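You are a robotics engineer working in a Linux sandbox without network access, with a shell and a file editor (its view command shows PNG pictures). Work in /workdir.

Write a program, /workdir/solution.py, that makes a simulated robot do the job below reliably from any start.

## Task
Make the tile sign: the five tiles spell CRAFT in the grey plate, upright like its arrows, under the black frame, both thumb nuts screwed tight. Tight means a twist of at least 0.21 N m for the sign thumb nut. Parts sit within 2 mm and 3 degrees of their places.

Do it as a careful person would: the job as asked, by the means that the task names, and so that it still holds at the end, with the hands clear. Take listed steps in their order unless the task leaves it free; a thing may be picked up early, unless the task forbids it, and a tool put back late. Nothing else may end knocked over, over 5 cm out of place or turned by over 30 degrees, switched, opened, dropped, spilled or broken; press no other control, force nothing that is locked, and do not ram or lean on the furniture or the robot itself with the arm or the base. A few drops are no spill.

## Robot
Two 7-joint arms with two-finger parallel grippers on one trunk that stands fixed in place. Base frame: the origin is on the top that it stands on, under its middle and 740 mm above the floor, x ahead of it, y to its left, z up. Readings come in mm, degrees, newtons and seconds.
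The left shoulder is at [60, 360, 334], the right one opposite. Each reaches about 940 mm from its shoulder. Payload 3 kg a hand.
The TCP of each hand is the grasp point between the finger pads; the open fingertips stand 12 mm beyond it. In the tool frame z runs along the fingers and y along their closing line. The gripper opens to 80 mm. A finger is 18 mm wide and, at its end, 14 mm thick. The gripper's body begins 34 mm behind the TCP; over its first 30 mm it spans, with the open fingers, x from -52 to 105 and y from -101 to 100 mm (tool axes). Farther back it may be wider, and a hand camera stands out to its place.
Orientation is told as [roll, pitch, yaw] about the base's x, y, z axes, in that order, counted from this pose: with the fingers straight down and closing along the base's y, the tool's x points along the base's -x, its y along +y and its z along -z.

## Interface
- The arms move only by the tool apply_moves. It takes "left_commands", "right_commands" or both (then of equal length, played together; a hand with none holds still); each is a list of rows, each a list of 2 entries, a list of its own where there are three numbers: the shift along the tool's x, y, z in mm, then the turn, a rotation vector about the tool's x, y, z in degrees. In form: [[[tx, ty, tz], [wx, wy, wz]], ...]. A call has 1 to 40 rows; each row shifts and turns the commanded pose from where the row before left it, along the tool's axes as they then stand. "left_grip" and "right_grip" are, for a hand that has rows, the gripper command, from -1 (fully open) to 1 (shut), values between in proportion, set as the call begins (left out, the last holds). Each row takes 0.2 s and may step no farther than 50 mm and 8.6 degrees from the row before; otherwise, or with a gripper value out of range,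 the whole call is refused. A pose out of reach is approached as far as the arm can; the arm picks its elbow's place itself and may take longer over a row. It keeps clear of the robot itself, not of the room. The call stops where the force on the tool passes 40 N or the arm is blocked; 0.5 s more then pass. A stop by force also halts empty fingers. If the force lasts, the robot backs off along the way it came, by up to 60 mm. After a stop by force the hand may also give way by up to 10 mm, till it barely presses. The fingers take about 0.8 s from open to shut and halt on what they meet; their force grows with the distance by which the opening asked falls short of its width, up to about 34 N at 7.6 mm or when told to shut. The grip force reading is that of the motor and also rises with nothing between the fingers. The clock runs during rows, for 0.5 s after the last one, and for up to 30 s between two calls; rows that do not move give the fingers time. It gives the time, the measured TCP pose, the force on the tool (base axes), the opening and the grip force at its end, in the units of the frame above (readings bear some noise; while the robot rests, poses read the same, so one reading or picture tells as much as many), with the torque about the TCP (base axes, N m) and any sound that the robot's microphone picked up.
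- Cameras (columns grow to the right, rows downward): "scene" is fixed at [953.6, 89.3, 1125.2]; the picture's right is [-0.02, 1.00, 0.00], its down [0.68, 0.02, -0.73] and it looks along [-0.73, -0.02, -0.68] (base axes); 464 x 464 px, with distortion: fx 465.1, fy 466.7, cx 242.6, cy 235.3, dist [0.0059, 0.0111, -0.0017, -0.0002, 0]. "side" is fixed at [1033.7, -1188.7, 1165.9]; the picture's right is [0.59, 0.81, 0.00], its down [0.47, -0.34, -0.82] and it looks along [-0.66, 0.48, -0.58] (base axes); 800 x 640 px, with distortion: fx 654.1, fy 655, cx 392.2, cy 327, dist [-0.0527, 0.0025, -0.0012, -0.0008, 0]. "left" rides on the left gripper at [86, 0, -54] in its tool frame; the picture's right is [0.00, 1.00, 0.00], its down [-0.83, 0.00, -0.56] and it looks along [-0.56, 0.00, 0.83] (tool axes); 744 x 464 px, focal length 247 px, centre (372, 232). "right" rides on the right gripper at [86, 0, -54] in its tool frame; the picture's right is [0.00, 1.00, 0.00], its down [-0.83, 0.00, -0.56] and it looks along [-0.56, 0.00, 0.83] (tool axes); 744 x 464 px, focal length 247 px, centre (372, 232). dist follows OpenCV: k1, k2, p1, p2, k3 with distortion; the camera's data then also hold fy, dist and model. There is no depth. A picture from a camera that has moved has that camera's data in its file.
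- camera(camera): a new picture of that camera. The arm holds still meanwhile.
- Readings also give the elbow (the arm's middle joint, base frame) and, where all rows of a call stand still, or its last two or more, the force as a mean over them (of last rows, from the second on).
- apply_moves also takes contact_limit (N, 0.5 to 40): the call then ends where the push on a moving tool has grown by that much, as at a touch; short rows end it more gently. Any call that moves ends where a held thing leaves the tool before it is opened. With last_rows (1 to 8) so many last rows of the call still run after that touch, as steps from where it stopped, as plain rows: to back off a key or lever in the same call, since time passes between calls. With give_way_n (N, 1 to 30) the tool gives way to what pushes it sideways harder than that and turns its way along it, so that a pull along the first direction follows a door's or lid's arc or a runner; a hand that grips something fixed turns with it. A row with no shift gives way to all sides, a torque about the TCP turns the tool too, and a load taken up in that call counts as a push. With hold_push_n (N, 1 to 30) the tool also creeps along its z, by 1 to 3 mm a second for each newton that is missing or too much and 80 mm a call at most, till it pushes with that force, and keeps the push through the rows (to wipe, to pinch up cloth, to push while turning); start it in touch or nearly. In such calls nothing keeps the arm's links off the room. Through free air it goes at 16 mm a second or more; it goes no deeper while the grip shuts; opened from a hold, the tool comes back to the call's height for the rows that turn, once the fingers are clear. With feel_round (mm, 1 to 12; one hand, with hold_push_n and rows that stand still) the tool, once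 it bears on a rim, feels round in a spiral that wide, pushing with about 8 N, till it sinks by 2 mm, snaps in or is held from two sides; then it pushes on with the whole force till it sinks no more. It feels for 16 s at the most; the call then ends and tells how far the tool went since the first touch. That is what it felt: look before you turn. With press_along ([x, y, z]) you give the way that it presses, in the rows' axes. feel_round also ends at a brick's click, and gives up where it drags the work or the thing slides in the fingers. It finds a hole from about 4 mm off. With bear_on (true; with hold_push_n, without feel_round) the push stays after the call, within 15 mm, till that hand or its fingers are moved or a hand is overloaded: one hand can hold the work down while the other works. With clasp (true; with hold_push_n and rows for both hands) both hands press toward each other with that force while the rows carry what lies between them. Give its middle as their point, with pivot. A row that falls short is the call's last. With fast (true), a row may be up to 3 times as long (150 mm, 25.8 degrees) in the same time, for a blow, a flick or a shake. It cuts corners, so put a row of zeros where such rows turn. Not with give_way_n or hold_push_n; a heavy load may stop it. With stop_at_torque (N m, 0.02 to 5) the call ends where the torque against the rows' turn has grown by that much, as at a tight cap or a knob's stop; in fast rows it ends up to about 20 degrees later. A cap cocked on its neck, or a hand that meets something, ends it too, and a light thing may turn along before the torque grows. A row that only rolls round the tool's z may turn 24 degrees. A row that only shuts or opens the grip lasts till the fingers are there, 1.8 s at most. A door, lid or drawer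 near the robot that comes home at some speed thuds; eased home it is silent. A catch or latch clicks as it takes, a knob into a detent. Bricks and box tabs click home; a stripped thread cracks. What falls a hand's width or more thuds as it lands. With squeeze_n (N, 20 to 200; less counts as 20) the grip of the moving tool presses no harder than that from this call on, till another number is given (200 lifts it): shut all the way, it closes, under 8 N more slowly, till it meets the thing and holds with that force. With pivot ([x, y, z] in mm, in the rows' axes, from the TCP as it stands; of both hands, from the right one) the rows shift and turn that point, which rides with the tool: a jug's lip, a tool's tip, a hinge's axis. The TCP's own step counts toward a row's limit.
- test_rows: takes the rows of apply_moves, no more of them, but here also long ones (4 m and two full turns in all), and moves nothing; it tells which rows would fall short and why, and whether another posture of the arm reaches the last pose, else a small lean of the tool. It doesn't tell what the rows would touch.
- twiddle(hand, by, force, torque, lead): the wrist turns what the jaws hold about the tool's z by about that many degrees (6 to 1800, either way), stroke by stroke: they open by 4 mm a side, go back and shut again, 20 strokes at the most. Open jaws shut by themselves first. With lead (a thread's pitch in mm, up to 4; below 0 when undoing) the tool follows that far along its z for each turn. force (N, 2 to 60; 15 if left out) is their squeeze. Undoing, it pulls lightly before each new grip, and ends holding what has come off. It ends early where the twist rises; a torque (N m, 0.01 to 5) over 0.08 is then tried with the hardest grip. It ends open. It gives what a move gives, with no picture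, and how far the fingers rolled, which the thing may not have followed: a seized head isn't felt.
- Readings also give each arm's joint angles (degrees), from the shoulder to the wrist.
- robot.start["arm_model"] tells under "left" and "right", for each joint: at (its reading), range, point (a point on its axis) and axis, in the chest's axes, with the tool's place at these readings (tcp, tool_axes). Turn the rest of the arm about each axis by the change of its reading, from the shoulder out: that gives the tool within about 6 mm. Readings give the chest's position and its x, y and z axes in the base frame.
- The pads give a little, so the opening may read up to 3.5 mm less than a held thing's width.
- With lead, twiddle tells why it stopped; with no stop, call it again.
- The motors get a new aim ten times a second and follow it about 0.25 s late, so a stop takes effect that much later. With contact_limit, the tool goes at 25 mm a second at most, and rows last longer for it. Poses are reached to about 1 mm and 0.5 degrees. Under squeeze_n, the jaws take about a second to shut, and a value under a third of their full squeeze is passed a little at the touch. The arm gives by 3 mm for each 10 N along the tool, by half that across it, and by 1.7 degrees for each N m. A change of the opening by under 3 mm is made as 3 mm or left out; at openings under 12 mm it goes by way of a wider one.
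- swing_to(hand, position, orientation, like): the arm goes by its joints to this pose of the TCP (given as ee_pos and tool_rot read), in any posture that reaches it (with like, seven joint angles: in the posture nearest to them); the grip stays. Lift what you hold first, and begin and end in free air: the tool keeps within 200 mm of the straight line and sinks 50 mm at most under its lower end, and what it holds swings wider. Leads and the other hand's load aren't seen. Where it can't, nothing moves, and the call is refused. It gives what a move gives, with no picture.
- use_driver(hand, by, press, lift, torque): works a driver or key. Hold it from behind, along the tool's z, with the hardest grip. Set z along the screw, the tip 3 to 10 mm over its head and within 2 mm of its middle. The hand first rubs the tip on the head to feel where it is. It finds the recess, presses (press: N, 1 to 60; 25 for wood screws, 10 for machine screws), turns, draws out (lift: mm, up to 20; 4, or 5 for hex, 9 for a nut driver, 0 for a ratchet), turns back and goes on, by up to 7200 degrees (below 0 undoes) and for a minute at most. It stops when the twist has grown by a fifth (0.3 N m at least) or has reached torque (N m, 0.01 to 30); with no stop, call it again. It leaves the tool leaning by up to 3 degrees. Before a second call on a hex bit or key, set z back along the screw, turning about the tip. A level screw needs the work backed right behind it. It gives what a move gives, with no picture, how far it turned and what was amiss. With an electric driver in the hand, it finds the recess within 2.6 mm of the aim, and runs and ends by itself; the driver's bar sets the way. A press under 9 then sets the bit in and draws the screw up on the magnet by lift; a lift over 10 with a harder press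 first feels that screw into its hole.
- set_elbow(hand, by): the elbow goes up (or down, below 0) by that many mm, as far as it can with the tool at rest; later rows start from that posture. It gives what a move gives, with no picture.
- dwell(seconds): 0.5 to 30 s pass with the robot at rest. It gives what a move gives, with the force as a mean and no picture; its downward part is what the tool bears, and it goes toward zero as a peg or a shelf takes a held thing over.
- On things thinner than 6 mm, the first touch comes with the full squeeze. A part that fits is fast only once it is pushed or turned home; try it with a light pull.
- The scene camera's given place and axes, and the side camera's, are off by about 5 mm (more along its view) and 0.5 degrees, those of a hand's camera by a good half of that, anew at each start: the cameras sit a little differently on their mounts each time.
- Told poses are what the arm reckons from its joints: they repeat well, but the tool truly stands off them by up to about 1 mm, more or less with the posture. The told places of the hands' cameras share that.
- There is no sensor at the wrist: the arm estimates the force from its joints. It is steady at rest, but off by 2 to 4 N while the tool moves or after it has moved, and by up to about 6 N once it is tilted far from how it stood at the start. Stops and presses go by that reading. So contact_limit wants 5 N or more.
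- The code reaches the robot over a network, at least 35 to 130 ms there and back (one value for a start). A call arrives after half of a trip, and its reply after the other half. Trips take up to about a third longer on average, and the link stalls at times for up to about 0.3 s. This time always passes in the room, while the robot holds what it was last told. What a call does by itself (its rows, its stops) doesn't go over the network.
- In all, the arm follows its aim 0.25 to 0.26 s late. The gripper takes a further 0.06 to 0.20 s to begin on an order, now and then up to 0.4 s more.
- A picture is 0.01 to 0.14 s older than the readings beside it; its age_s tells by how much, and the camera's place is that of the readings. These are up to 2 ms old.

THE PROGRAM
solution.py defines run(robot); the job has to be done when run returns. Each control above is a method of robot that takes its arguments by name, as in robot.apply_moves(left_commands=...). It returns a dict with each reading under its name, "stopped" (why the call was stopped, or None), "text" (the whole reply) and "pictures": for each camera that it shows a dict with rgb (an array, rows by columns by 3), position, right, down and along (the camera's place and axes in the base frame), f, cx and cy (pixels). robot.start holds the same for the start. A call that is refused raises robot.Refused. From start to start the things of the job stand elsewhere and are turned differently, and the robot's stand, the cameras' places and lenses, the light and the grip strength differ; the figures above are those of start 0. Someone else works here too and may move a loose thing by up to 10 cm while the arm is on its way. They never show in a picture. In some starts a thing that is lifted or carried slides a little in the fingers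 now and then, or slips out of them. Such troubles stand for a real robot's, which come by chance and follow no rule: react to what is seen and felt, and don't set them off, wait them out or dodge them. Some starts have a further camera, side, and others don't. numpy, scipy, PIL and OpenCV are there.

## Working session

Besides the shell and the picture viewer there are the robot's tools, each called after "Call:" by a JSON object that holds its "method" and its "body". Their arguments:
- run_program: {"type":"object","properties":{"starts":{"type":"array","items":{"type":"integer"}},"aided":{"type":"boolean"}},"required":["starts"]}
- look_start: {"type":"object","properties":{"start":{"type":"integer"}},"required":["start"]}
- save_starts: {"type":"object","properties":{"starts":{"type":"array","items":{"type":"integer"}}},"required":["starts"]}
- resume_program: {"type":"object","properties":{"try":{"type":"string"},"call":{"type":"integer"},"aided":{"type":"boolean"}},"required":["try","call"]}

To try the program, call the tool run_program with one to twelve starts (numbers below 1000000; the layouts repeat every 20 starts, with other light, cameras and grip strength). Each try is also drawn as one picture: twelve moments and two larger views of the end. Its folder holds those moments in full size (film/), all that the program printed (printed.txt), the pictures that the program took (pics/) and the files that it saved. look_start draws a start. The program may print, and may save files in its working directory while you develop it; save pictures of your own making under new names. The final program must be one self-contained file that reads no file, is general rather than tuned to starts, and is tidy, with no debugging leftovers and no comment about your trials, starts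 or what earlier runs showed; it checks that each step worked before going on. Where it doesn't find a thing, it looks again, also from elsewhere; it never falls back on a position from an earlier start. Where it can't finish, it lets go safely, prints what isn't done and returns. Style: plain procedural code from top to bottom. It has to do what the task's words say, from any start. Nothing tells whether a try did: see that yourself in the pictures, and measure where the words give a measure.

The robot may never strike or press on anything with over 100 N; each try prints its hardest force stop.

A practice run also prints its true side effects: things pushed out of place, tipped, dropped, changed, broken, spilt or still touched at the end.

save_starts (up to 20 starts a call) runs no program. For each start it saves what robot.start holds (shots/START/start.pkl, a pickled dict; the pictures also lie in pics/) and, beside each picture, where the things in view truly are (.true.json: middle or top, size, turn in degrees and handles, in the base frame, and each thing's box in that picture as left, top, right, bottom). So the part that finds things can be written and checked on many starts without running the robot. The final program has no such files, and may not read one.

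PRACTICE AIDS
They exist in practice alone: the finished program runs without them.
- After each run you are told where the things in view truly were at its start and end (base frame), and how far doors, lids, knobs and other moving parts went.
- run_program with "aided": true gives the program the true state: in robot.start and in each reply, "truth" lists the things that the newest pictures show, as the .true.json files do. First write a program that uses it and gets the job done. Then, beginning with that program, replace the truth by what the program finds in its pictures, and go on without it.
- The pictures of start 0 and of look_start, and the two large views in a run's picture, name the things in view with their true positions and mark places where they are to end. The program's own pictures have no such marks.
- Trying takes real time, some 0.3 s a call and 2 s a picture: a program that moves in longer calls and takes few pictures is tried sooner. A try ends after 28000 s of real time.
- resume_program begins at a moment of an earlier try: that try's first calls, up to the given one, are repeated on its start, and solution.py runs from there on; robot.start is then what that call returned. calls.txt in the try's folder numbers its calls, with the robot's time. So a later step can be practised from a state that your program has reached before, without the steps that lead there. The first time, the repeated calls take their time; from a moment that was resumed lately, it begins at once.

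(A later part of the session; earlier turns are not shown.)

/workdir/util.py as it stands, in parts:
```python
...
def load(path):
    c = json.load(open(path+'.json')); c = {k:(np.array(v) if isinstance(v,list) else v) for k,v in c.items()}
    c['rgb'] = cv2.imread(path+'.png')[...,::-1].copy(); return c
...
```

```bash
cd /workdir && ./lg 040_start143 170 | grep -v "fit \|spot" | sed -n '12,34p'; python3 - <<'EOF'
import pickle,cv2,glob,numpy as np
ims=[]
for f in sorted(glob.glob('/workdir/runs/040_start143/v*.pkl'))[1:5]:
    v=pickle.load(open(f,'rb')); print(f[-7:],[(x['centre'],x.get('tilt')) for x in v['truth'] if 'nut' in x['name']])
    im=cv2.imdecode(v['jpg'],1)[...,::-1]; ims.append(im)
cv2.imwrite('/workdir/v/a.png',np.vstack([np.hstack(ims[:2]),np.hstack(ims[2:])]))
EOF
```

```text
#14 282s l apply T[429.8 389.9 539.9|-0.2 t0.1] w50.0 q [ -4 -32  -1 119   0  93  -4] F [-1.1, 1.4, 0.0] M-0.06 G0  
#15 REFUSED swing_to it found no way there; nothing moved
#16 285s r swing T[412.4 -10.7 169.6|-24.7 t47.7] w29.0 q [ 22  14   9 131  54  61   8] F [-0.4, -1.5, -2.0] M0.02 G25  
#17 287s r swing T[480.7 -0.8 220.2|-89.7 t89.9] w29.0 q [  1  19  21 136 106  75 -22] F [1.5, 1.1, -0.7] M0.47 G26  
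#18 REFUSED swing_to it found no way there; nothing moved
#19 289s l swing P[402.0 99.6 339.7|165.9 t89.9] w50.0 q [  2   4   7 134  69 107 -73] F [3.6, 1.9, 0.0] M-0.61 G0  
#20 REFUSED swing_to it found no way there; nothing moved
#21 REFUSED swing_to it found no way there; nothing moved
#22 291s l swing P[408.4 61.4 318.4|-174.6 t71.4] w50.0 q [  2  14   9 138  86 111 -90] F [1.9, 1.1, 0.1] M-0.45 G0  
#23 294s l swing P[445.2 46.2 189.0|-108.7 t56.5] w50.0 q [   1   40   19  148  133  120 -142] F [2.5, -0.3, -2.5] M-0.56 G0  STOP stopped (left hand): the arm was blocke
#24 295s l apply P[447.1 45.1 189.4|-108.5 t56.5] w50.0 q [   1   40   19  148  134  120 -141] F [1.6, -0.1, -3.0] M-0.46 G0  STOP row 2 (left hand): the arm was blocked;
False row 2 (left hand): the arm was blocked; the commanded pose is now the measured one
#25 296s l apply P[447.1 45.1 189.4|-108.5 t56.5] w0.0 q [   1   40   19  148  134  120 -141] F [1.5, -0.2, -3.1] M-0.45 G20 [(220.0, -180.0)] 
#26 298s r apply T[480.0 -0.3 220.1|-89.6 t89.9] w50.0 q [  2  19  21 136 106  75 -22] F [1.4, 0.9, 0.0] M0.52 G0   heard: thud
#27 299s r apply T[480.4 -70.2 219.9|-89.6 t89.8] w50.0 q [ -4  16  16 141  99  81 -22] F [-1.2, 1.5, -0.6] M0.15 G0   heard: thud, thud
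#28 302s r swing T[430.0 -390.3 540.1|0.2 t0.1] w50.0 q [ -4 -32   0 119   0  93  -5] F [0.9, 1.2, -1.3] M-0.05 G0  
#29 307s l swing T[480.2 0.4 220.0|-0.0 t0.2] w0.0 q [ 43   9  -3 125   0  46  40] F [-1.5, -0.5, 0.6] M0.06 G19  
#30 312s l apply T[544.7 151.6 30.1|19.9 t40.1] w0.0 q [ 20  43  -5 102  27  72  19] F [1.5, 0.5, 2.1] M-0.22 G20  
 #31 314s l apply T[544.5 151.7 18.6|19.9 t40.1] w0.0 q [ 20  44  -4 102  27  71  19] F [1.4, 0.0, 2.4] M-0.29 G20  
sink  left 18.96 = -0.36 
#32 315s l apply T[544.5 151.8 18.6|19.9 t40.1] w34.0 q [ 20  44  -4 102  27  71  19] F [1.5, 0.0, 2.5] M-0.29 G0  
#33 316s l apply T[544.5 151.8 18.6|19.9 t40.1] w46.0 q [ 20  44  -4 102  27  71  19] F [1.3, 0.1, 2.5] M-0.28 G0  
#34 317s l apply T[581.3 164.8 65.4|19.9 t40.1] w46.0 q [18 43 -6 95 25 79 20] F [0.3, 0.4, 1.5] M-0.16 G0  
035.pkl [([930.0, -26.0, -732.0], 180), ([257.0, -349.0, 16.0], 0)]
038.pkl [([930.0, -26.0, -732.0], 180), ([257.0, -349.0, 16.0], 0)]
043.pkl [([930.0, -26.0, -732.0], 180), ([257.0, -349.0, 16.0], 0)]
048.pkl [([930.0, -26.0, -732.0], 180), ([257.0, -349.0, 16.0], 0)]
```

View /workdir/v/a.png

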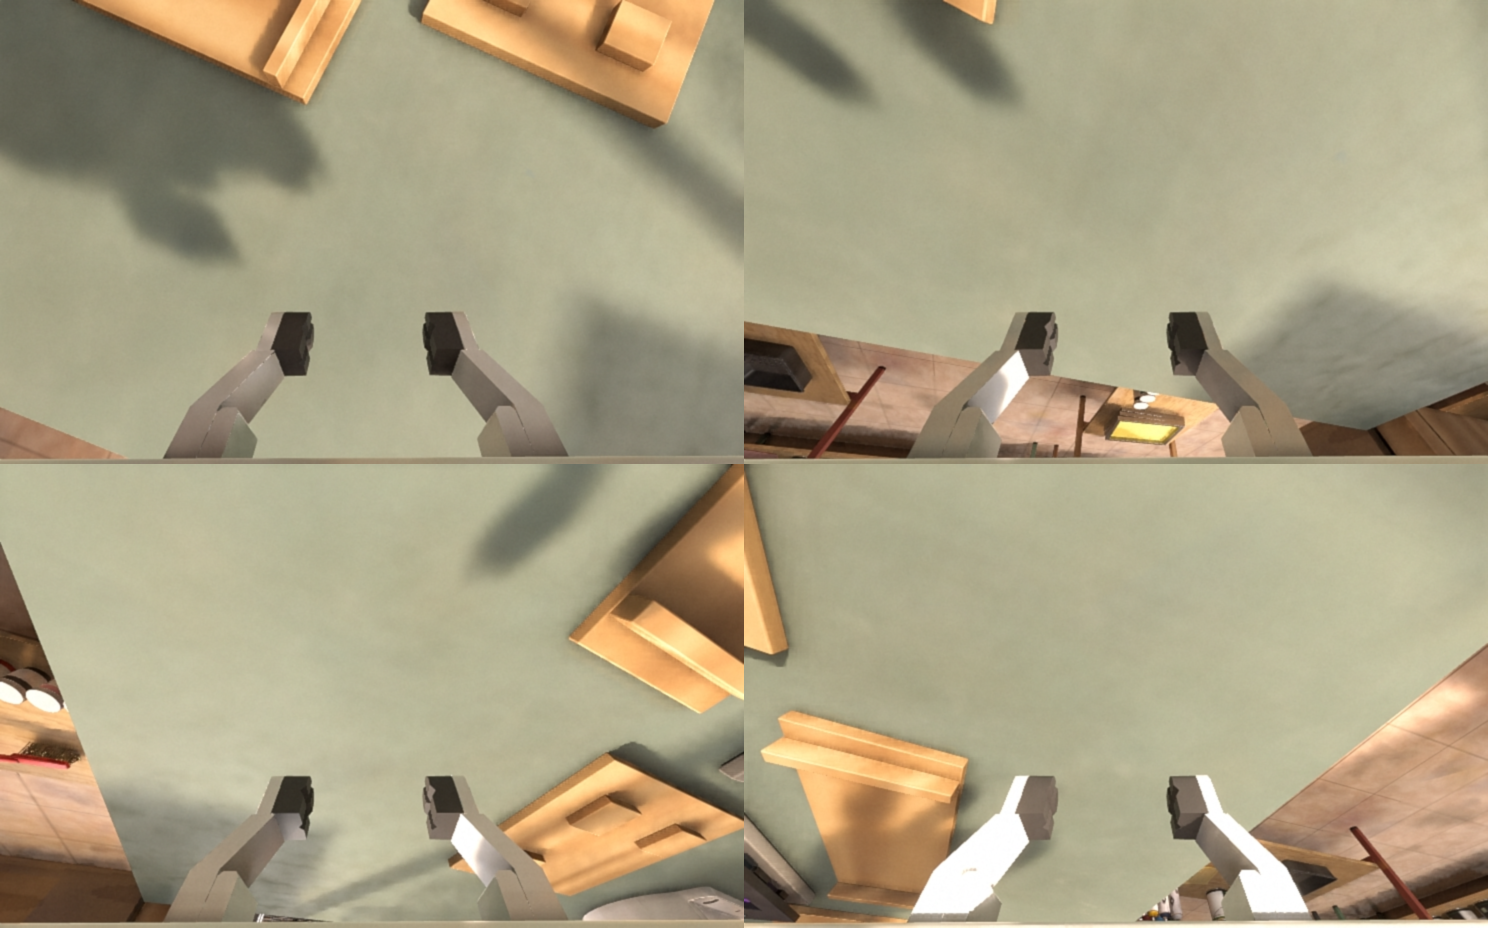

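```bash
cd /workdir && ./seg 039_start162 '>turn_over' '^ *turn_over' 150; ./seg 039_start198 '>turn_over' '^ *turn_over' 150;  ./lg 039_start169 120 | grep -n "spot  second nut\|REFUSED"
```

```text
 >turn_over  left
  #306 426s l apply T[289.3 -190.6 135.2|-120.1 t0.1] w29.0 q [ 63  24   4 117  -3  39 -51] F [1.0, -0.3, 0.3] G43  
  #307 429s l swing T[480.8 0.0 220.1|-0.0 t0.0] w29.0 q [ 44   9  -4 125   1  46  40] F [2.4, 0.9, 0.7] G43  
  #308 430s r apply T[430.1 -390.1 539.8|0.1 t0.1] w52.8 q [ -4 -32   0 119   0  93  -4] F [0.3, 0.5, -1.3] G0  
  #309 433s l swing T[480.4 0.4 219.9|90.1 t89.9] w29.0 q [  1  18  21 137 107  75 -23] F [2.2, 0.0, -2.7] G43  
  #310 436s r swing T[479.6 -76.9 220.1|89.9 t90.0] w52.8 q [  22   15  -11  141  102   88 -111] F [2.5, -0.2, -4.1] G0  
  #311 439s r apply T[479.7 -17.1 220.3|89.9 t90.0] w52.8 q [  26   17   -7  138  109   83 -111] F [1.8, 0.9, -4.9] G0  
  #312 441s r apply T[479.6 -17.0 220.2|89.9 t90.0] w29.0 q [  26   17   -7  138  109   83 -111] F [2.7, 0.2, -4.6] G43 [] 
  #313 442s l apply T[479.8 0.3 219.8|90.0 t89.9] w52.8 q [  1  18  21 137 107  75 -22] F [2.1, 0.3, -2.4] G0  
  #314 444s l apply T[480.1 70.2 220.0|90.0 t89.8] w52.8 q [ -4  16  16 141  99  81 -22] F [1.9, -1.3, -2.5] G0  
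  #315 447s l swing T[430.1 390.4 540.3|-0.1 t0.0] w52.8 q [ -4 -32   0 119   0  93  -5] F [-0.2, 0.4, 1.5] G0  
  #316 REFUSED swing_to it found no way there; nothing moved
  #317 450s r swing T[404.4 -21.3 170.3|19.8 t48.7] w29.0 q [ 33  13  -3 132  55  65 -35] F [1.5, 0.1, -2.8] G43  
  #318 452s r swing T[480.4 -0.4 219.9|0.2 t0.2] w29.0 q [ 42   9  -2 125   0  46  40] F [-0.5, -0.1, -1.3] G43  
 turn_over  = right 
 >turn_over  right
  #392 529s r apply T[469.9 151.0 134.7|89.9 t0.1] w29.0 q [ 46  32   5 103  -4  45 -36] F [2.3, 0.1, 0.7] G28  
  #393 532s r swing T[479.9 -0.5 220.4|0.2 t0.0] w29.0 q [ 42   9  -1 125   0  46  40] F [0.4, 1.5, 0.7] G28  
  #394 533s l apply T[429.7 389.6 539.8|-0.1 t0.2] w52.9 q [ -4 -32   0 119   0  93  -5] F [-0.3, -0.6, -2.4] G0  
  #395 536s r swing P[480.2 -0.5 220.5|-135.1 t89.9] w29.0 q [  2  18  20 137 107  76 -22] F [-4.4, -0.6, -3.1] G28  
  #396 539s l swing T[480.4 76.2 220.2|-89.9 t89.9] w52.9 q [  24   15  -13  141  102   88 -111] F [-2.7, 1.1, 1.1] G0  
  #397 542s l apply T[480.4 15.8 220.1|-89.9 t89.9] w52.9 q [  28   17   -8  138  109   84 -110] F [-2.5, 3.1, 0.3] G0  
  #398 543s l apply T[480.4 16.0 219.9|-90.0 t89.9] w29.0 q [  28   17   -8  138  109   84 -110] F [-2.5, 3.1, 0.2] G28 [] 
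  #399 544s r apply P[479.9 -0.3 220.4|-135.0 t89.9] w52.7 q [  2  18  20 137 107  76 -22] F [-4.1, -0.4, -2.9] G0  
  #400 546s r apply P[479.6 -69.4 220.2|-135.0 t89.9] w52.7 q [ -4  16  16 141  99  81 -22] F [-2.9, -0.6, -1.3] G0  
  #401 549s r swing T[430.1 -390.7 540.1|-0.0 t0.3] w52.7 q [ -4 -32   0 119   0  93  -5] F [2.7, 1.2, 1.3] G0  
  #402 554s l swing T[479.9 0.1 219.2|-0.1 t0.1] w29.0 q [ 44   9  -3 125   0  46  40] F [-0.4, 0.5, -1.6] G28  
 turn_over  = left 
12: spot  second nut v3 (390 300.00 22) 300 0 = None 
17: spot  second nut v5 (390 -300.00 22) 300 0 = P[370.3 -383.5 17.8|2.1 t43.9] 
184:   #121 REFUSED swing_to it found no way there; nothing moved
185:   #122 REFUSED swing_to it found no way there; nothing moved
187:   #124 REFUSED swing_to it found no way there; nothing moved
188:   #125 REFUSED swing_to it found no way there; nothing moved
542:  spot  second nut v279 [ 370.27 -383.5    17.82] 25 = P[371.3 -384.8 17.8|1.1 t43.5] 
556: spot  second nut v292 [ 464.75 -204.67   15.48] 25 = P[464.2 -203.7 15.0|0.0 t0.0] 
563:  spot  second nut v299 [ 464.19 -203.71   15.05] 25 = P[464.3 -203.9 15.1|-0.0 t0.0] 
```

```bash
cd /workdir && cat mk.sh && wc p*.py core.py && cat p0.py p1.py
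```

```text
#!/bin/bash
cd /workdir; cat p0.py p1.py p2.py p3.py p4.py > core.py
if [ "$1" = final ]; then cp core.py solution.py; else cat core.py $1 dbg.py > solution.py; fi
python3 -c "import ast;ast.parse(open('/workdir/solution.py').read())"
    46    417   2956 p0.py
   300   1842  14810 p1.py
   285   1667  13566 p1_before.py
   273   1600  12498 p2.py
   221   1330  10483 p2_old.py
   192   1397  10195 p3.py
   661   3927  30402 p4.py
   428   2358  18550 p4_old.py
  1472   9183  70861 core.py
  3878  23721 184321 total
"""Makes the tile sign: five letter tiles into the plate, the frame over them, two thumb nuts tight.

Things are found by matching their edges in the pictures of the hand cameras. Lengths are in mm, angles in
degrees, and a pose is a 4 x 4 matrix in the base frame. A part's origin is the middle of its top face.
"""
import itertools

import cv2
import numpy as np
from scipy.spatial.transform import Rotation

# ---------------------------------------------------------------- the parts

WORD = "CRAFT"
PITCH = 58.0
PLATE_TOP = 11.0
TILE_HALF, TILE_THICK = 26.7, 10.0
FRAME_THICK, RAIL_MIDDLE, RAIL_WIDTH, WINDOW = 6.0, 33.2, 18.2, (140.1, 24.15)
STUD_AT, STUD_TOP = 160.0, 39.0
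NUT_RADIUS, NUT_DISC, NUT_HEIGHT = 14.35, 9.9, 15.0
NUTS = ("first nut", "second nut")
PARTS = (*WORD, "frame", *NUTS)
HUES = {"C": 0, "R": 52, "A": 125, "F": 203, "T": 273}
ARROW = [(0, 16.7), (-11.8, 1.6), (-4.25, 1.6), (-4.25, -17), (4.25, -17), (4.25, 1.6), (11.8, 1.6)]
LETTERS = {
    "C": [(-6.4, 16.4), (-9.9, 14.2), (-12.0, 12.4), (-14.8, 6.9), (-15.3, 4.4), (-15.4, -2.4), (-14.7, -6.2),
          (-13.4, -9.6), (-11.9, -11.7), (-9.1, -14.3), (-4.1, -16.3), (0.6, -16.6), (5.2, -16.5),
          (10.9, -15.2), (12.1, -14.0), (12.7, -12.4), (12.7, -9.6), (11.4, -5.6), (10.2, -4.6), (9.0, -4.6),
          (2.7, -6.4), (1.1, -6.4), (-0.1, -5.8), (-1.7, -2.8), (-1.9, 2.5), (-0.9, 5.9), (1.1, 7.5),
          (3.4, 7.5), (9.2, 6.2), (11.1, 6.7), (12.0, 8.6), (12.9, 11.9), (12.5, 15.4), (9.8, 17.3),
          (5.2, 18.1), (-0.8, 18.0)],
    "R": [(-15.0, 15.3), (-15.3, 13.4), (-15.1, -14.3), (-13.9, -15.0), (-12.0, -15.3), (-3.4, -14.5),
          (-2.8, -13.3), (-2.9, -5.6), (-2.5, -5.2), (-2.0, -6.0), (0.4, -13.7), (1.1, -14.8), (6.9, -15.3),
          (10.9, -14.8), (13.4, -13.9), (13.9, -12.8), (13.6, -11.1), (9.3, -3.2), (9.3, -2.8), (11.9, 0.6),
          (12.6, 2.6), (13.0, 5.5), (12.8, 10.3), (10.8, 13.8), (6.5, 16.0), (1.0, 16.5), (-11.9, 16.3)],
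    "A": [(5.0, 15.7), (-3.4, 15.8), (-6.9, 15.2), (-8.7, 14.4), (-16.7, -12.1), (-15.9, -13.2), (-14.1, -13.8),
          (-11.1, -14.4), (-4.7, -14.0), (-3.7, -13.1), (-3.4, -10.3), (-2.1, -9.7), (0.4, -9.8), (1.0, -12.9),
          (2.4, -13.9), (10.5, -14.5), (12.6, -13.8), (13.9, -13.0), (13.3, -10.1), (6.0, 14.4)],
    "F": [(11.1, 17.9), (-9.6, 17.9), (-12.3, 17.4), (-13.4, 15.9), (-13.3, -12.7), (-13.1, -16.3),
          (-10.4, -16.8), (-5.9, -16.7), (0.3, -15.8), (0.3, -5.7), (8.5, -5.8), (9.4, -5.1), (10.3, -2.0),
          (10.3, 2.1), (9.8, 4.0), (8.3, 4.3), (0.8, 3.9), (0.2, 4.3), (0.2, 7.0), (0.8, 7.2), (10.5, 6.7),
          (11.1, 7.5), (11.6, 11.1), (11.5, 16.4)],
    "T": [(-14.1, 17.3), (-14.9, 16.5), (-15.6, 13.8), (-15.8, 8.5), (-15.1, 5.6), (-13.9, 4.9), (-8.6, 5.0),
          (-8.0, 4.5), (-8.0, -15.0), (-7.0, -15.8), (0.7, -15.8), (4.6, -15.1), (5.2, -14.5), (5.1, 4.6),
          (5.7, 5.1), (10.6, 5.1), (11.9, 5.9), (13.0, 11.5), (12.5, 16.7), (11.6, 17.2)],
}


# ---------------------------------------------------------------- poses

def turn(axis, degrees):
    return Rotation.from_euler(axis, degrees, degrees=True).as_matrix()


def pose_of(position=(0, 0, 0), axes=np.eye(3)):
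    pose = np.eye(4)
    pose[:3, :3], pose[:3, 3] = axes, position
    return pose


def shifted(pose, by):
    return pose_of(pose[:3, 3] + by, pose[:3, :3])


def at_height(pose, z):
    return shifted(pose, (0, 0, z - pose[2, 3]))


def carry(pose, points):
    return np.asarray(points, float) @ pose[:3, :3].T + pose[:3, 3]


def yaw_of(pose):
    return np.degrees(np.arctan2(pose[1, 0] - pose[0, 1], pose[0, 0] + pose[1, 1]))


def tilt_of(pose):
    return np.degrees(np.arccos(np.clip(pose[2, 2], -1, 1)))


def levelled(pose):
    return pose_of(pose[:3, 3], turn("z", yaw_of(pose)))


def angle_between(a, b):
    return np.degrees(Rotation.from_matrix(a[:3, :3].T @ b[:3, :3]).magnitude())


def apart(a, b):
    """Distance between two poses as seen from above."""
    return np.linalg.norm(a[:2, 3] - b[:2, 3])


# ---------------------------------------------------------------- edge models

def outline(corners, spacing, z=0.0, wall=0.0, bright=0, plain=False):
    """Samples of a polygon that has its material on the left. A row holds the point, the tangent, the height
    of the wall under the edge, whether the material is the brighter side (1), the darker (-1) or either, and
    whether wall and top look alike."""
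    corners = np.array(corners, float)
    sides = np.roll(corners, -1, 0) - corners
    lengths = np.linalg.norm(sides, axis=1)
    ends = np.cumsum(lengths)
    count = int(round(ends[-1] / spacing))
    along = (np.arange(count) + 0.5) * ends[-1] / count
    side = np.searchsorted(ends, along)
    tangents = sides[side] / lengths[side, None]
    points = corners[side] + tangents * (along - ends[side] + lengths[side])[:, None]
    ones = np.ones((count, 1))
    return np.hstack([points, z * ones, tangents, 0 * ones, wall * ones, bright * ones, plain * ones])


def rectangle(half_x, half_y):
    return np.array([(-half_x, -half_y), (half_x, -half_y), (half_x, half_y), (-half_x, half_y)])


def circle(radius, x=0.0):
    angles = np.linspace(0, 2 * np.pi, 48, endpoint=False)
    return np.column_stack([x + radius * np.cos(angles), radius * np.sin(angles)])


def block(half_x, half_y, height):
    return np.array([(x, y, z) for x, y in rectangle(half_x, half_y) for z in (0, -height)])


def pocket(letter):
    """Where a tile belongs, in the plate's frame."""
    return pose_of(((WORD.index(letter) - 2) * PITCH, 0, TILE_THICK))


def tile_edges(letter, flipped=False):
    if flipped:
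        return outline(rectangle(TILE_HALF, TILE_HALF), 1.5, wall=TILE_THICK, plain=True)
    return outline(LETTERS[letter], 1.5, bright=1)


def plate_models(done):
    """Two ways to tell the plate with the parts that are in place, since glare may spoil either."""
    spacing = 2.0 if "frame" in done else 4.0
    marks = np.vstack([outline(LETTERS[letter] + pocket(letter)[:2, 3], spacing, TILE_THICK, bright=1) if letter in done
                       else outline(ARROW + pocket(letter)[:2, 3], 2.5, bright=-1) for letter in WORD])
    if "frame" in done:
        return marks, frame_edges(TILE_THICK + FRAME_THICK)
    skyline, rim = outline(rectangle(175.7, 42.2), 5.0, -0.7, wall=0.1), outline(rectangle(175.7, 42.2), 3.0, -0.7)
    return np.vstack([skyline, marks]), np.vstack([rim, marks])


def frame_edges(z=0.0):
    return np.vstack([outline(rectangle(175.8, 42.3), 4.0, z, wall=5.6, plain=True),
                      outline(rectangle(*WINDOW)[::-1], 4.0, z, wall=5.6, plain=True)])


def frame_edges_end_on():
    """Seen from an end, the window's long walls may look dark or mirror the plate, so their middles stand for them."""
    edges = frame_edges()
    long_walls = np.abs(np.abs(edges[:, 1]) - WINDOW[1]) < 0.01
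    edges[long_walls, 2], edges[long_walls, 6] = -FRAME_THICK / 2, 0
    return np.vstack([edges] + [outline(circle(3.4, end * STUD_AT)[::-1], 0.8, bright=1) for end in (-1, 1)])


def nut_edges(flipped=False):
    disc = outline(circle(NUT_RADIUS), 2.0, wall=NUT_DISC)
    if flipped:
        return np.vstack([disc, outline(circle(7.9), 2.0, 4.2, wall=4.2), outline(circle(3.5)[::-1], 1.2, 4, bright=1)])
    return np.vstack([disc, outline(circle(3.2)[::-1], 1.2, bright=1)])


# ---------------------------------------------------------------- pictures

def make_view(picture, tool, opening, mount):
    """A picture with its camera, corrected by mount (shift and turn in the camera's axes)."""
    left, _, right = np.linalg.svd(np.array([picture["right"], picture["down"], picture["along"]], float))
    view = {"image": cv2.GaussianBlur(np.asarray(picture["rgb"], np.float32), (0, 0), 0.6),
            "told": (np.array(picture["position"], float), left @ right), "mount": np.array(mount, float),
            "f": picture["f"], "centre": np.array([picture["cx"], picture["cy"]]) - 0.5, "tool": tool}
    view["free"] = np.zeros(view["image"].shape[:2], np.uint8)
    view["free"][4:-46, 4:-4] = 1
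    margin = 1.0 if np.any(mount) else 5.0
    for side in (-1, 1):
        finger = [(x, side * (opening / 2 + y), z) for x in (-10 - margin, 10 + margin)
                  for y, z in ((-1 - margin, 12 + margin), (17 + margin, 12 + margin), (-1 - margin, -34), (34, -34))]
        view = hiding(view, carry(tool, finger))
    return view


def camera_of(view, mount=None):
    mount = view["mount"] if mount is None else mount
    position, axes = view["told"]
    return position + mount[:3] @ axes, Rotation.from_rotvec(mount[3:], degrees=True).as_matrix() @ axes


def project(view, points, mount=None):
    position, axes = camera_of(view, mount)
    local = (points - position) @ axes.T
    return view["centre"] + view["f"] * local[..., :2] / np.maximum(local[..., 2:], 1.0)


def hiding(view, corners):
    """The view without the part of the picture that a convex body covers."""
    free = view["free"].copy()
    hull = cv2.convexHull(np.round(np.clip(project(view, corners), -5000, 5000)).astype(np.int32))
    cv2.fillConvexPoly(free, hull, 0)
    return dict(view, free=free)


def sample(image, pixels, how=cv2.INTER_LINEAR):
    pixels = np.clip(pixels, -1000, 2000).astype(np.float32)
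    return cv2.remap(image, pixels[..., 0], pixels[..., 1], how)


def from_above(view, centre, radius, cell):
    """The level plane through centre as seen from above: its points, their colours and which of them are in view."""
    steps = np.arange(-round(radius / cell), round(radius / cell) + 1) * cell
    points = np.stack(np.broadcast_arrays(centre[0] + steps[None], centre[1] + steps[:, None], centre[2]), -1)
    pixels = project(view, points)
    return points, sample(view["image"], pixels), sample(view["free"], pixels, cv2.INTER_NEAREST)


def peaks(score, spacing, count):
    """Row and column of the highest local maxima."""
    tops = np.argwhere((score >= cv2.dilate(score, np.ones((spacing, spacing), np.uint8))) & (score > 0))
    return [tuple(top) for top in tops[np.argsort(-score[tuple(tops.T)])[:count]]]


def sightings(view, edges, turns, centre, radius, cell, count):
    """Rough poses at which the picture's edges run like the model's, the likeliest first."""
    half = int((np.linalg.norm(edges[:, :2], axis=1) + edges[:, 6]).max() / cell) + 4
    points, colours, free = from_above(view, centre, (round(radius / cell) + half) * cell, cell / 2)
    colours = np.log(colours + 25)
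    gx, gy = (cv2.Sobel(colours, cv2.CV_32F, *order, scale=0.25 / cell) for order in ((1, 0), (0, 1)))
    field = np.dstack([(gx * gx - gy * gy).sum(2), 2 * (gx * gy).sum(2)])
    field *= (cv2.erode(free, np.ones((3, 3), np.uint8)) / ((gx * gx + gy * gy).sum(2) + 0.006))[..., None]
    field = np.ascontiguousarray(cv2.GaussianBlur(field, (0, 0), 1.5)[::2, ::2])
    points = points[::2, ::2][half:-half, half:-half]
    eye = camera_of(view)[0] - np.asarray(centre)
    scores = []
    for axes in turns:
        facing = np.cross(edges[:, 3:6], (0, 0, 1)) @ (eye @ axes) > 0
        skyline = edges[:, :3] - np.outer(facing * edges[:, 6], (0, 0, 1))
        ends = np.stack([skyline, skyline + edges[:, 3:6]]) @ axes.T
        ends = eye[:2] + (ends[..., :2] - eye[:2]) * eye[2] / (eye[2] - ends[..., 2:])
        angles = 2 * np.arctan2(*(ends[1] - ends[0]).T[::-1])
        cells = np.clip(np.round(ends[0] / cell).astype(int) + half, 0, 2 * half)
        template = np.zeros((2 * half + 1, 2 * half + 1, 2), np.float32)
        np.add.at(template, (cells[:, 1], cells[:, 0]), -np.column_stack([np.cos(angles), np.sin(angles)]))
        scores.append(cv2.matchTemplate(field, template, cv2.TM_CCORR))
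    scores = np.array(scores)
    return [pose_of(points[top], turns[np.argmax(scores[(slice(None),) + top])])
            for top in peaks(scores.max(0), 7, count)]


def find_edges(view, edges, pose, reach):
    """Looks for each visible edge sample within reach pixels of where the pose puts it. Of a wall that faces the
    camera, the foot is sure to show, and the top may. Samples lost in glare don't count. Each row is given the
    contrast found there, since blur moves an edge toward its darker side."""
    points, tangents = carry(pose, edges[:, :3]), edges[:, 3:6] @ pose[:3, :3].T
    outward = np.cross(tangents, pose[:3, 2])
    pixels = project(view, points)
    run = project(view, points + tangents) - pixels
    run /= np.linalg.norm(run, axis=1, keepdims=True) + 1e-9
    normals = run[:, ::-1] * (-1, 1)
    feet = edges.copy()
    feet[:, 2] -= edges[:, 6]
    foot_pixels = project(view, carry(pose, feet[:, :3]))
    facing = (edges[:, 6] > 0) & (((camera_of(view)[0] - points) * outward).sum(1) > 0)
    tall = facing & (np.abs(((foot_pixels - pixels) * normals).sum(1)) > 3.5)
    footed = tall | facing & (edges[:, 8] > 0)
    rows = np.vstack([edges[~facing], feet[footed], edges[tall]])
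    pixels = np.vstack([pixels[~facing], foot_pixels[footed], pixels[tall]])
    normals = np.vstack([normals[~facing], normals[footed], normals[tall]])
    sure = np.arange(len(rows)) < len(rows) - tall.sum()
    shown = sample(view["free"], pixels[None], cv2.INTER_NEAREST)[0] > 0
    rows, pixels, normals, sure = rows[shown], pixels[shown], normals[shown], sure[shown]
    if not len(rows):
        return rows, pixels, normals, sure, sure, np.zeros(0)
    steps = np.arange(-reach - 1, reach + 1.1, 0.5)
    profile = sum(sample(view["image"], (pixels + aside * normals[:, ::-1] * (-1, 1))[:, None]
                         + steps[:, None] * normals[:, None], cv2.INTER_CUBIC) for aside in (-1, 0, 1)) / 3
    change = profile[:, :-2] - profile[:, 2:]
    strength = np.where(rows[:, 7:8] == 0, np.linalg.norm(change, axis=2) / 1.73, rows[:, 7:8] * change.mean(2))
    steps = steps[2:-2]
    crest = (strength[:, 1:-1] >= strength[:, :-2]) & (strength[:, 1:-1] >= strength[:, 2:])
    best = np.argmax(crest * strength[:, 1:-1] / (1 + 0.5 * (steps / reach) ** 2), 1)
    index = np.arange(len(rows))
    before, top, after = (strength[index, best + k] for k in (0, 1, 2))
    offsets = steps[best] + 0.25 * np.clip((before - after) / (before - 2 * top + after - 1e-6), -2, 2)
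    found = crest[index, best] & (top > 2.0 + 0.03 * profile.mean((1, 2)))
    grey = profile.mean(2)
    washed_out = grey.min(1) > 190
    inner, outer = (grey[index, np.clip(best + 2 + k, 0, grey.shape[1] - 1)] for k in (-3, 3))
    rows[:, 7] = np.tanh(1.5 * np.log((np.maximum(inner, 0) + 10) / (np.maximum(outer, 0) + 10)))
    return rows, pixels + offsets[:, None] * normals, normals, found & ~washed_out, sure & ~washed_out, offsets


def fit(edges, pose, views, slack, reaches=(5, 3, 2, 1.5, 1.5), mount_slack=(0,) * 6, axes=np.eye(3)):
    """Fits a pose, and with mount_slack also the camera's mount, to the edges in the views.
    slack: how far the pose may be off along and about the axes. Returns the pose, the mount, and the share and
    the number of the visible samples that lie on an edge, both for the worse of the model's two directions."""
    spread = np.concatenate([slack, mount_slack, [0.4]])
    loose = np.flatnonzero(spread)
    values = np.zeros(13)

    def moved(x):
        spin = Rotation.from_rotvec(axes @ x[3:6], degrees=True).as_matrix()
        return pose_of(pose[:3, 3] + axes @ x[:3], spin @ pose[:3, :3])

    def seen_with(x):
        return [dict(view, mount=view["mount"] + x[6:12]) for view in views]

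    def misses(x):
        now = moved(x)
        return np.concatenate([(((project(view, carry(now, rows[:, :3])) - hits) * normals).sum(1)
                                + x[12] * rows[:, 7])[found]
                               for view, (rows, hits, normals, found, _, _) in zip(seen_with(x), matches)])

    for reach in reaches:
        matches = [find_edges(view, edges, moved(values), reach) for view in seen_with(values)]
        miss = misses(values)
        if len(miss) < 12:
            return pose, views[0]["mount"], 0.0, 0.0
        slopes = np.column_stack([misses(values + 0.01 * np.eye(13)[k]) - miss for k in loose]) / 0.01
        step = np.zeros(len(loose))
        for scale in (1.0, 0.5, 0.3, 0.25):
            weights = 1 / (1 + ((miss + slopes @ step) / (scale * reach)) ** 2) ** 2 / (0.4 * reach) ** 2
            step = -np.linalg.solve((slopes.T * weights) @ slopes + np.diag(spread[loose] ** -2.0),
                                    slopes.T @ (weights * miss) + values[loose] / spread[loose] ** 2)
        values[loose] += step
    on_edge, lengthwise = [], []
    for view in seen_with(values):
        rows, _, _, found, sure, offsets = find_edges(view, edges, moved(values), 3)
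        on_edge.append((found & (np.abs(offsets - values[12] * rows[:, 7]) < 0.8))[sure])
        lengthwise.append((np.abs(rows[:, 3]) > 0.707)[sure])
    on_edge, lengthwise = np.concatenate(on_edge), np.concatenate(lengthwise)
    groups = [on_edge[lengthwise], on_edge[~lengthwise]]
    share = min([group.mean() for group in groups if len(group) > 5], default=0.0)
    return moved(values), views[0]["mount"] + values[6:12], share, min(group.sum() for group in groups)


def brass_spots(view, centre, radius, count):
    """Places whose colour stands out as brass does."""
    points, colours, free = from_above(view, centre, radius + 40, 2.0)
    red, green, blue = np.moveaxis(np.log(colours + 12), 2, 0)
    brass = np.clip(np.minimum(2 * green - red - blue, 6 * (red - green) + 0.6), 0, 0.9) * free
    around = cv2.morphologyEx(cv2.GaussianBlur(brass, (0, 0), 1.5), cv2.MORPH_TOPHAT, np.ones((21, 21), np.uint8))
    score = cv2.GaussianBlur(around, (0, 0), 4) - cv2.GaussianBlur(around, (0, 0), 12) - 0.03
    return [points[20:-20, 20:-20][top] for top in peaks(score[20:-20, 20:-20], 15, count)]
```

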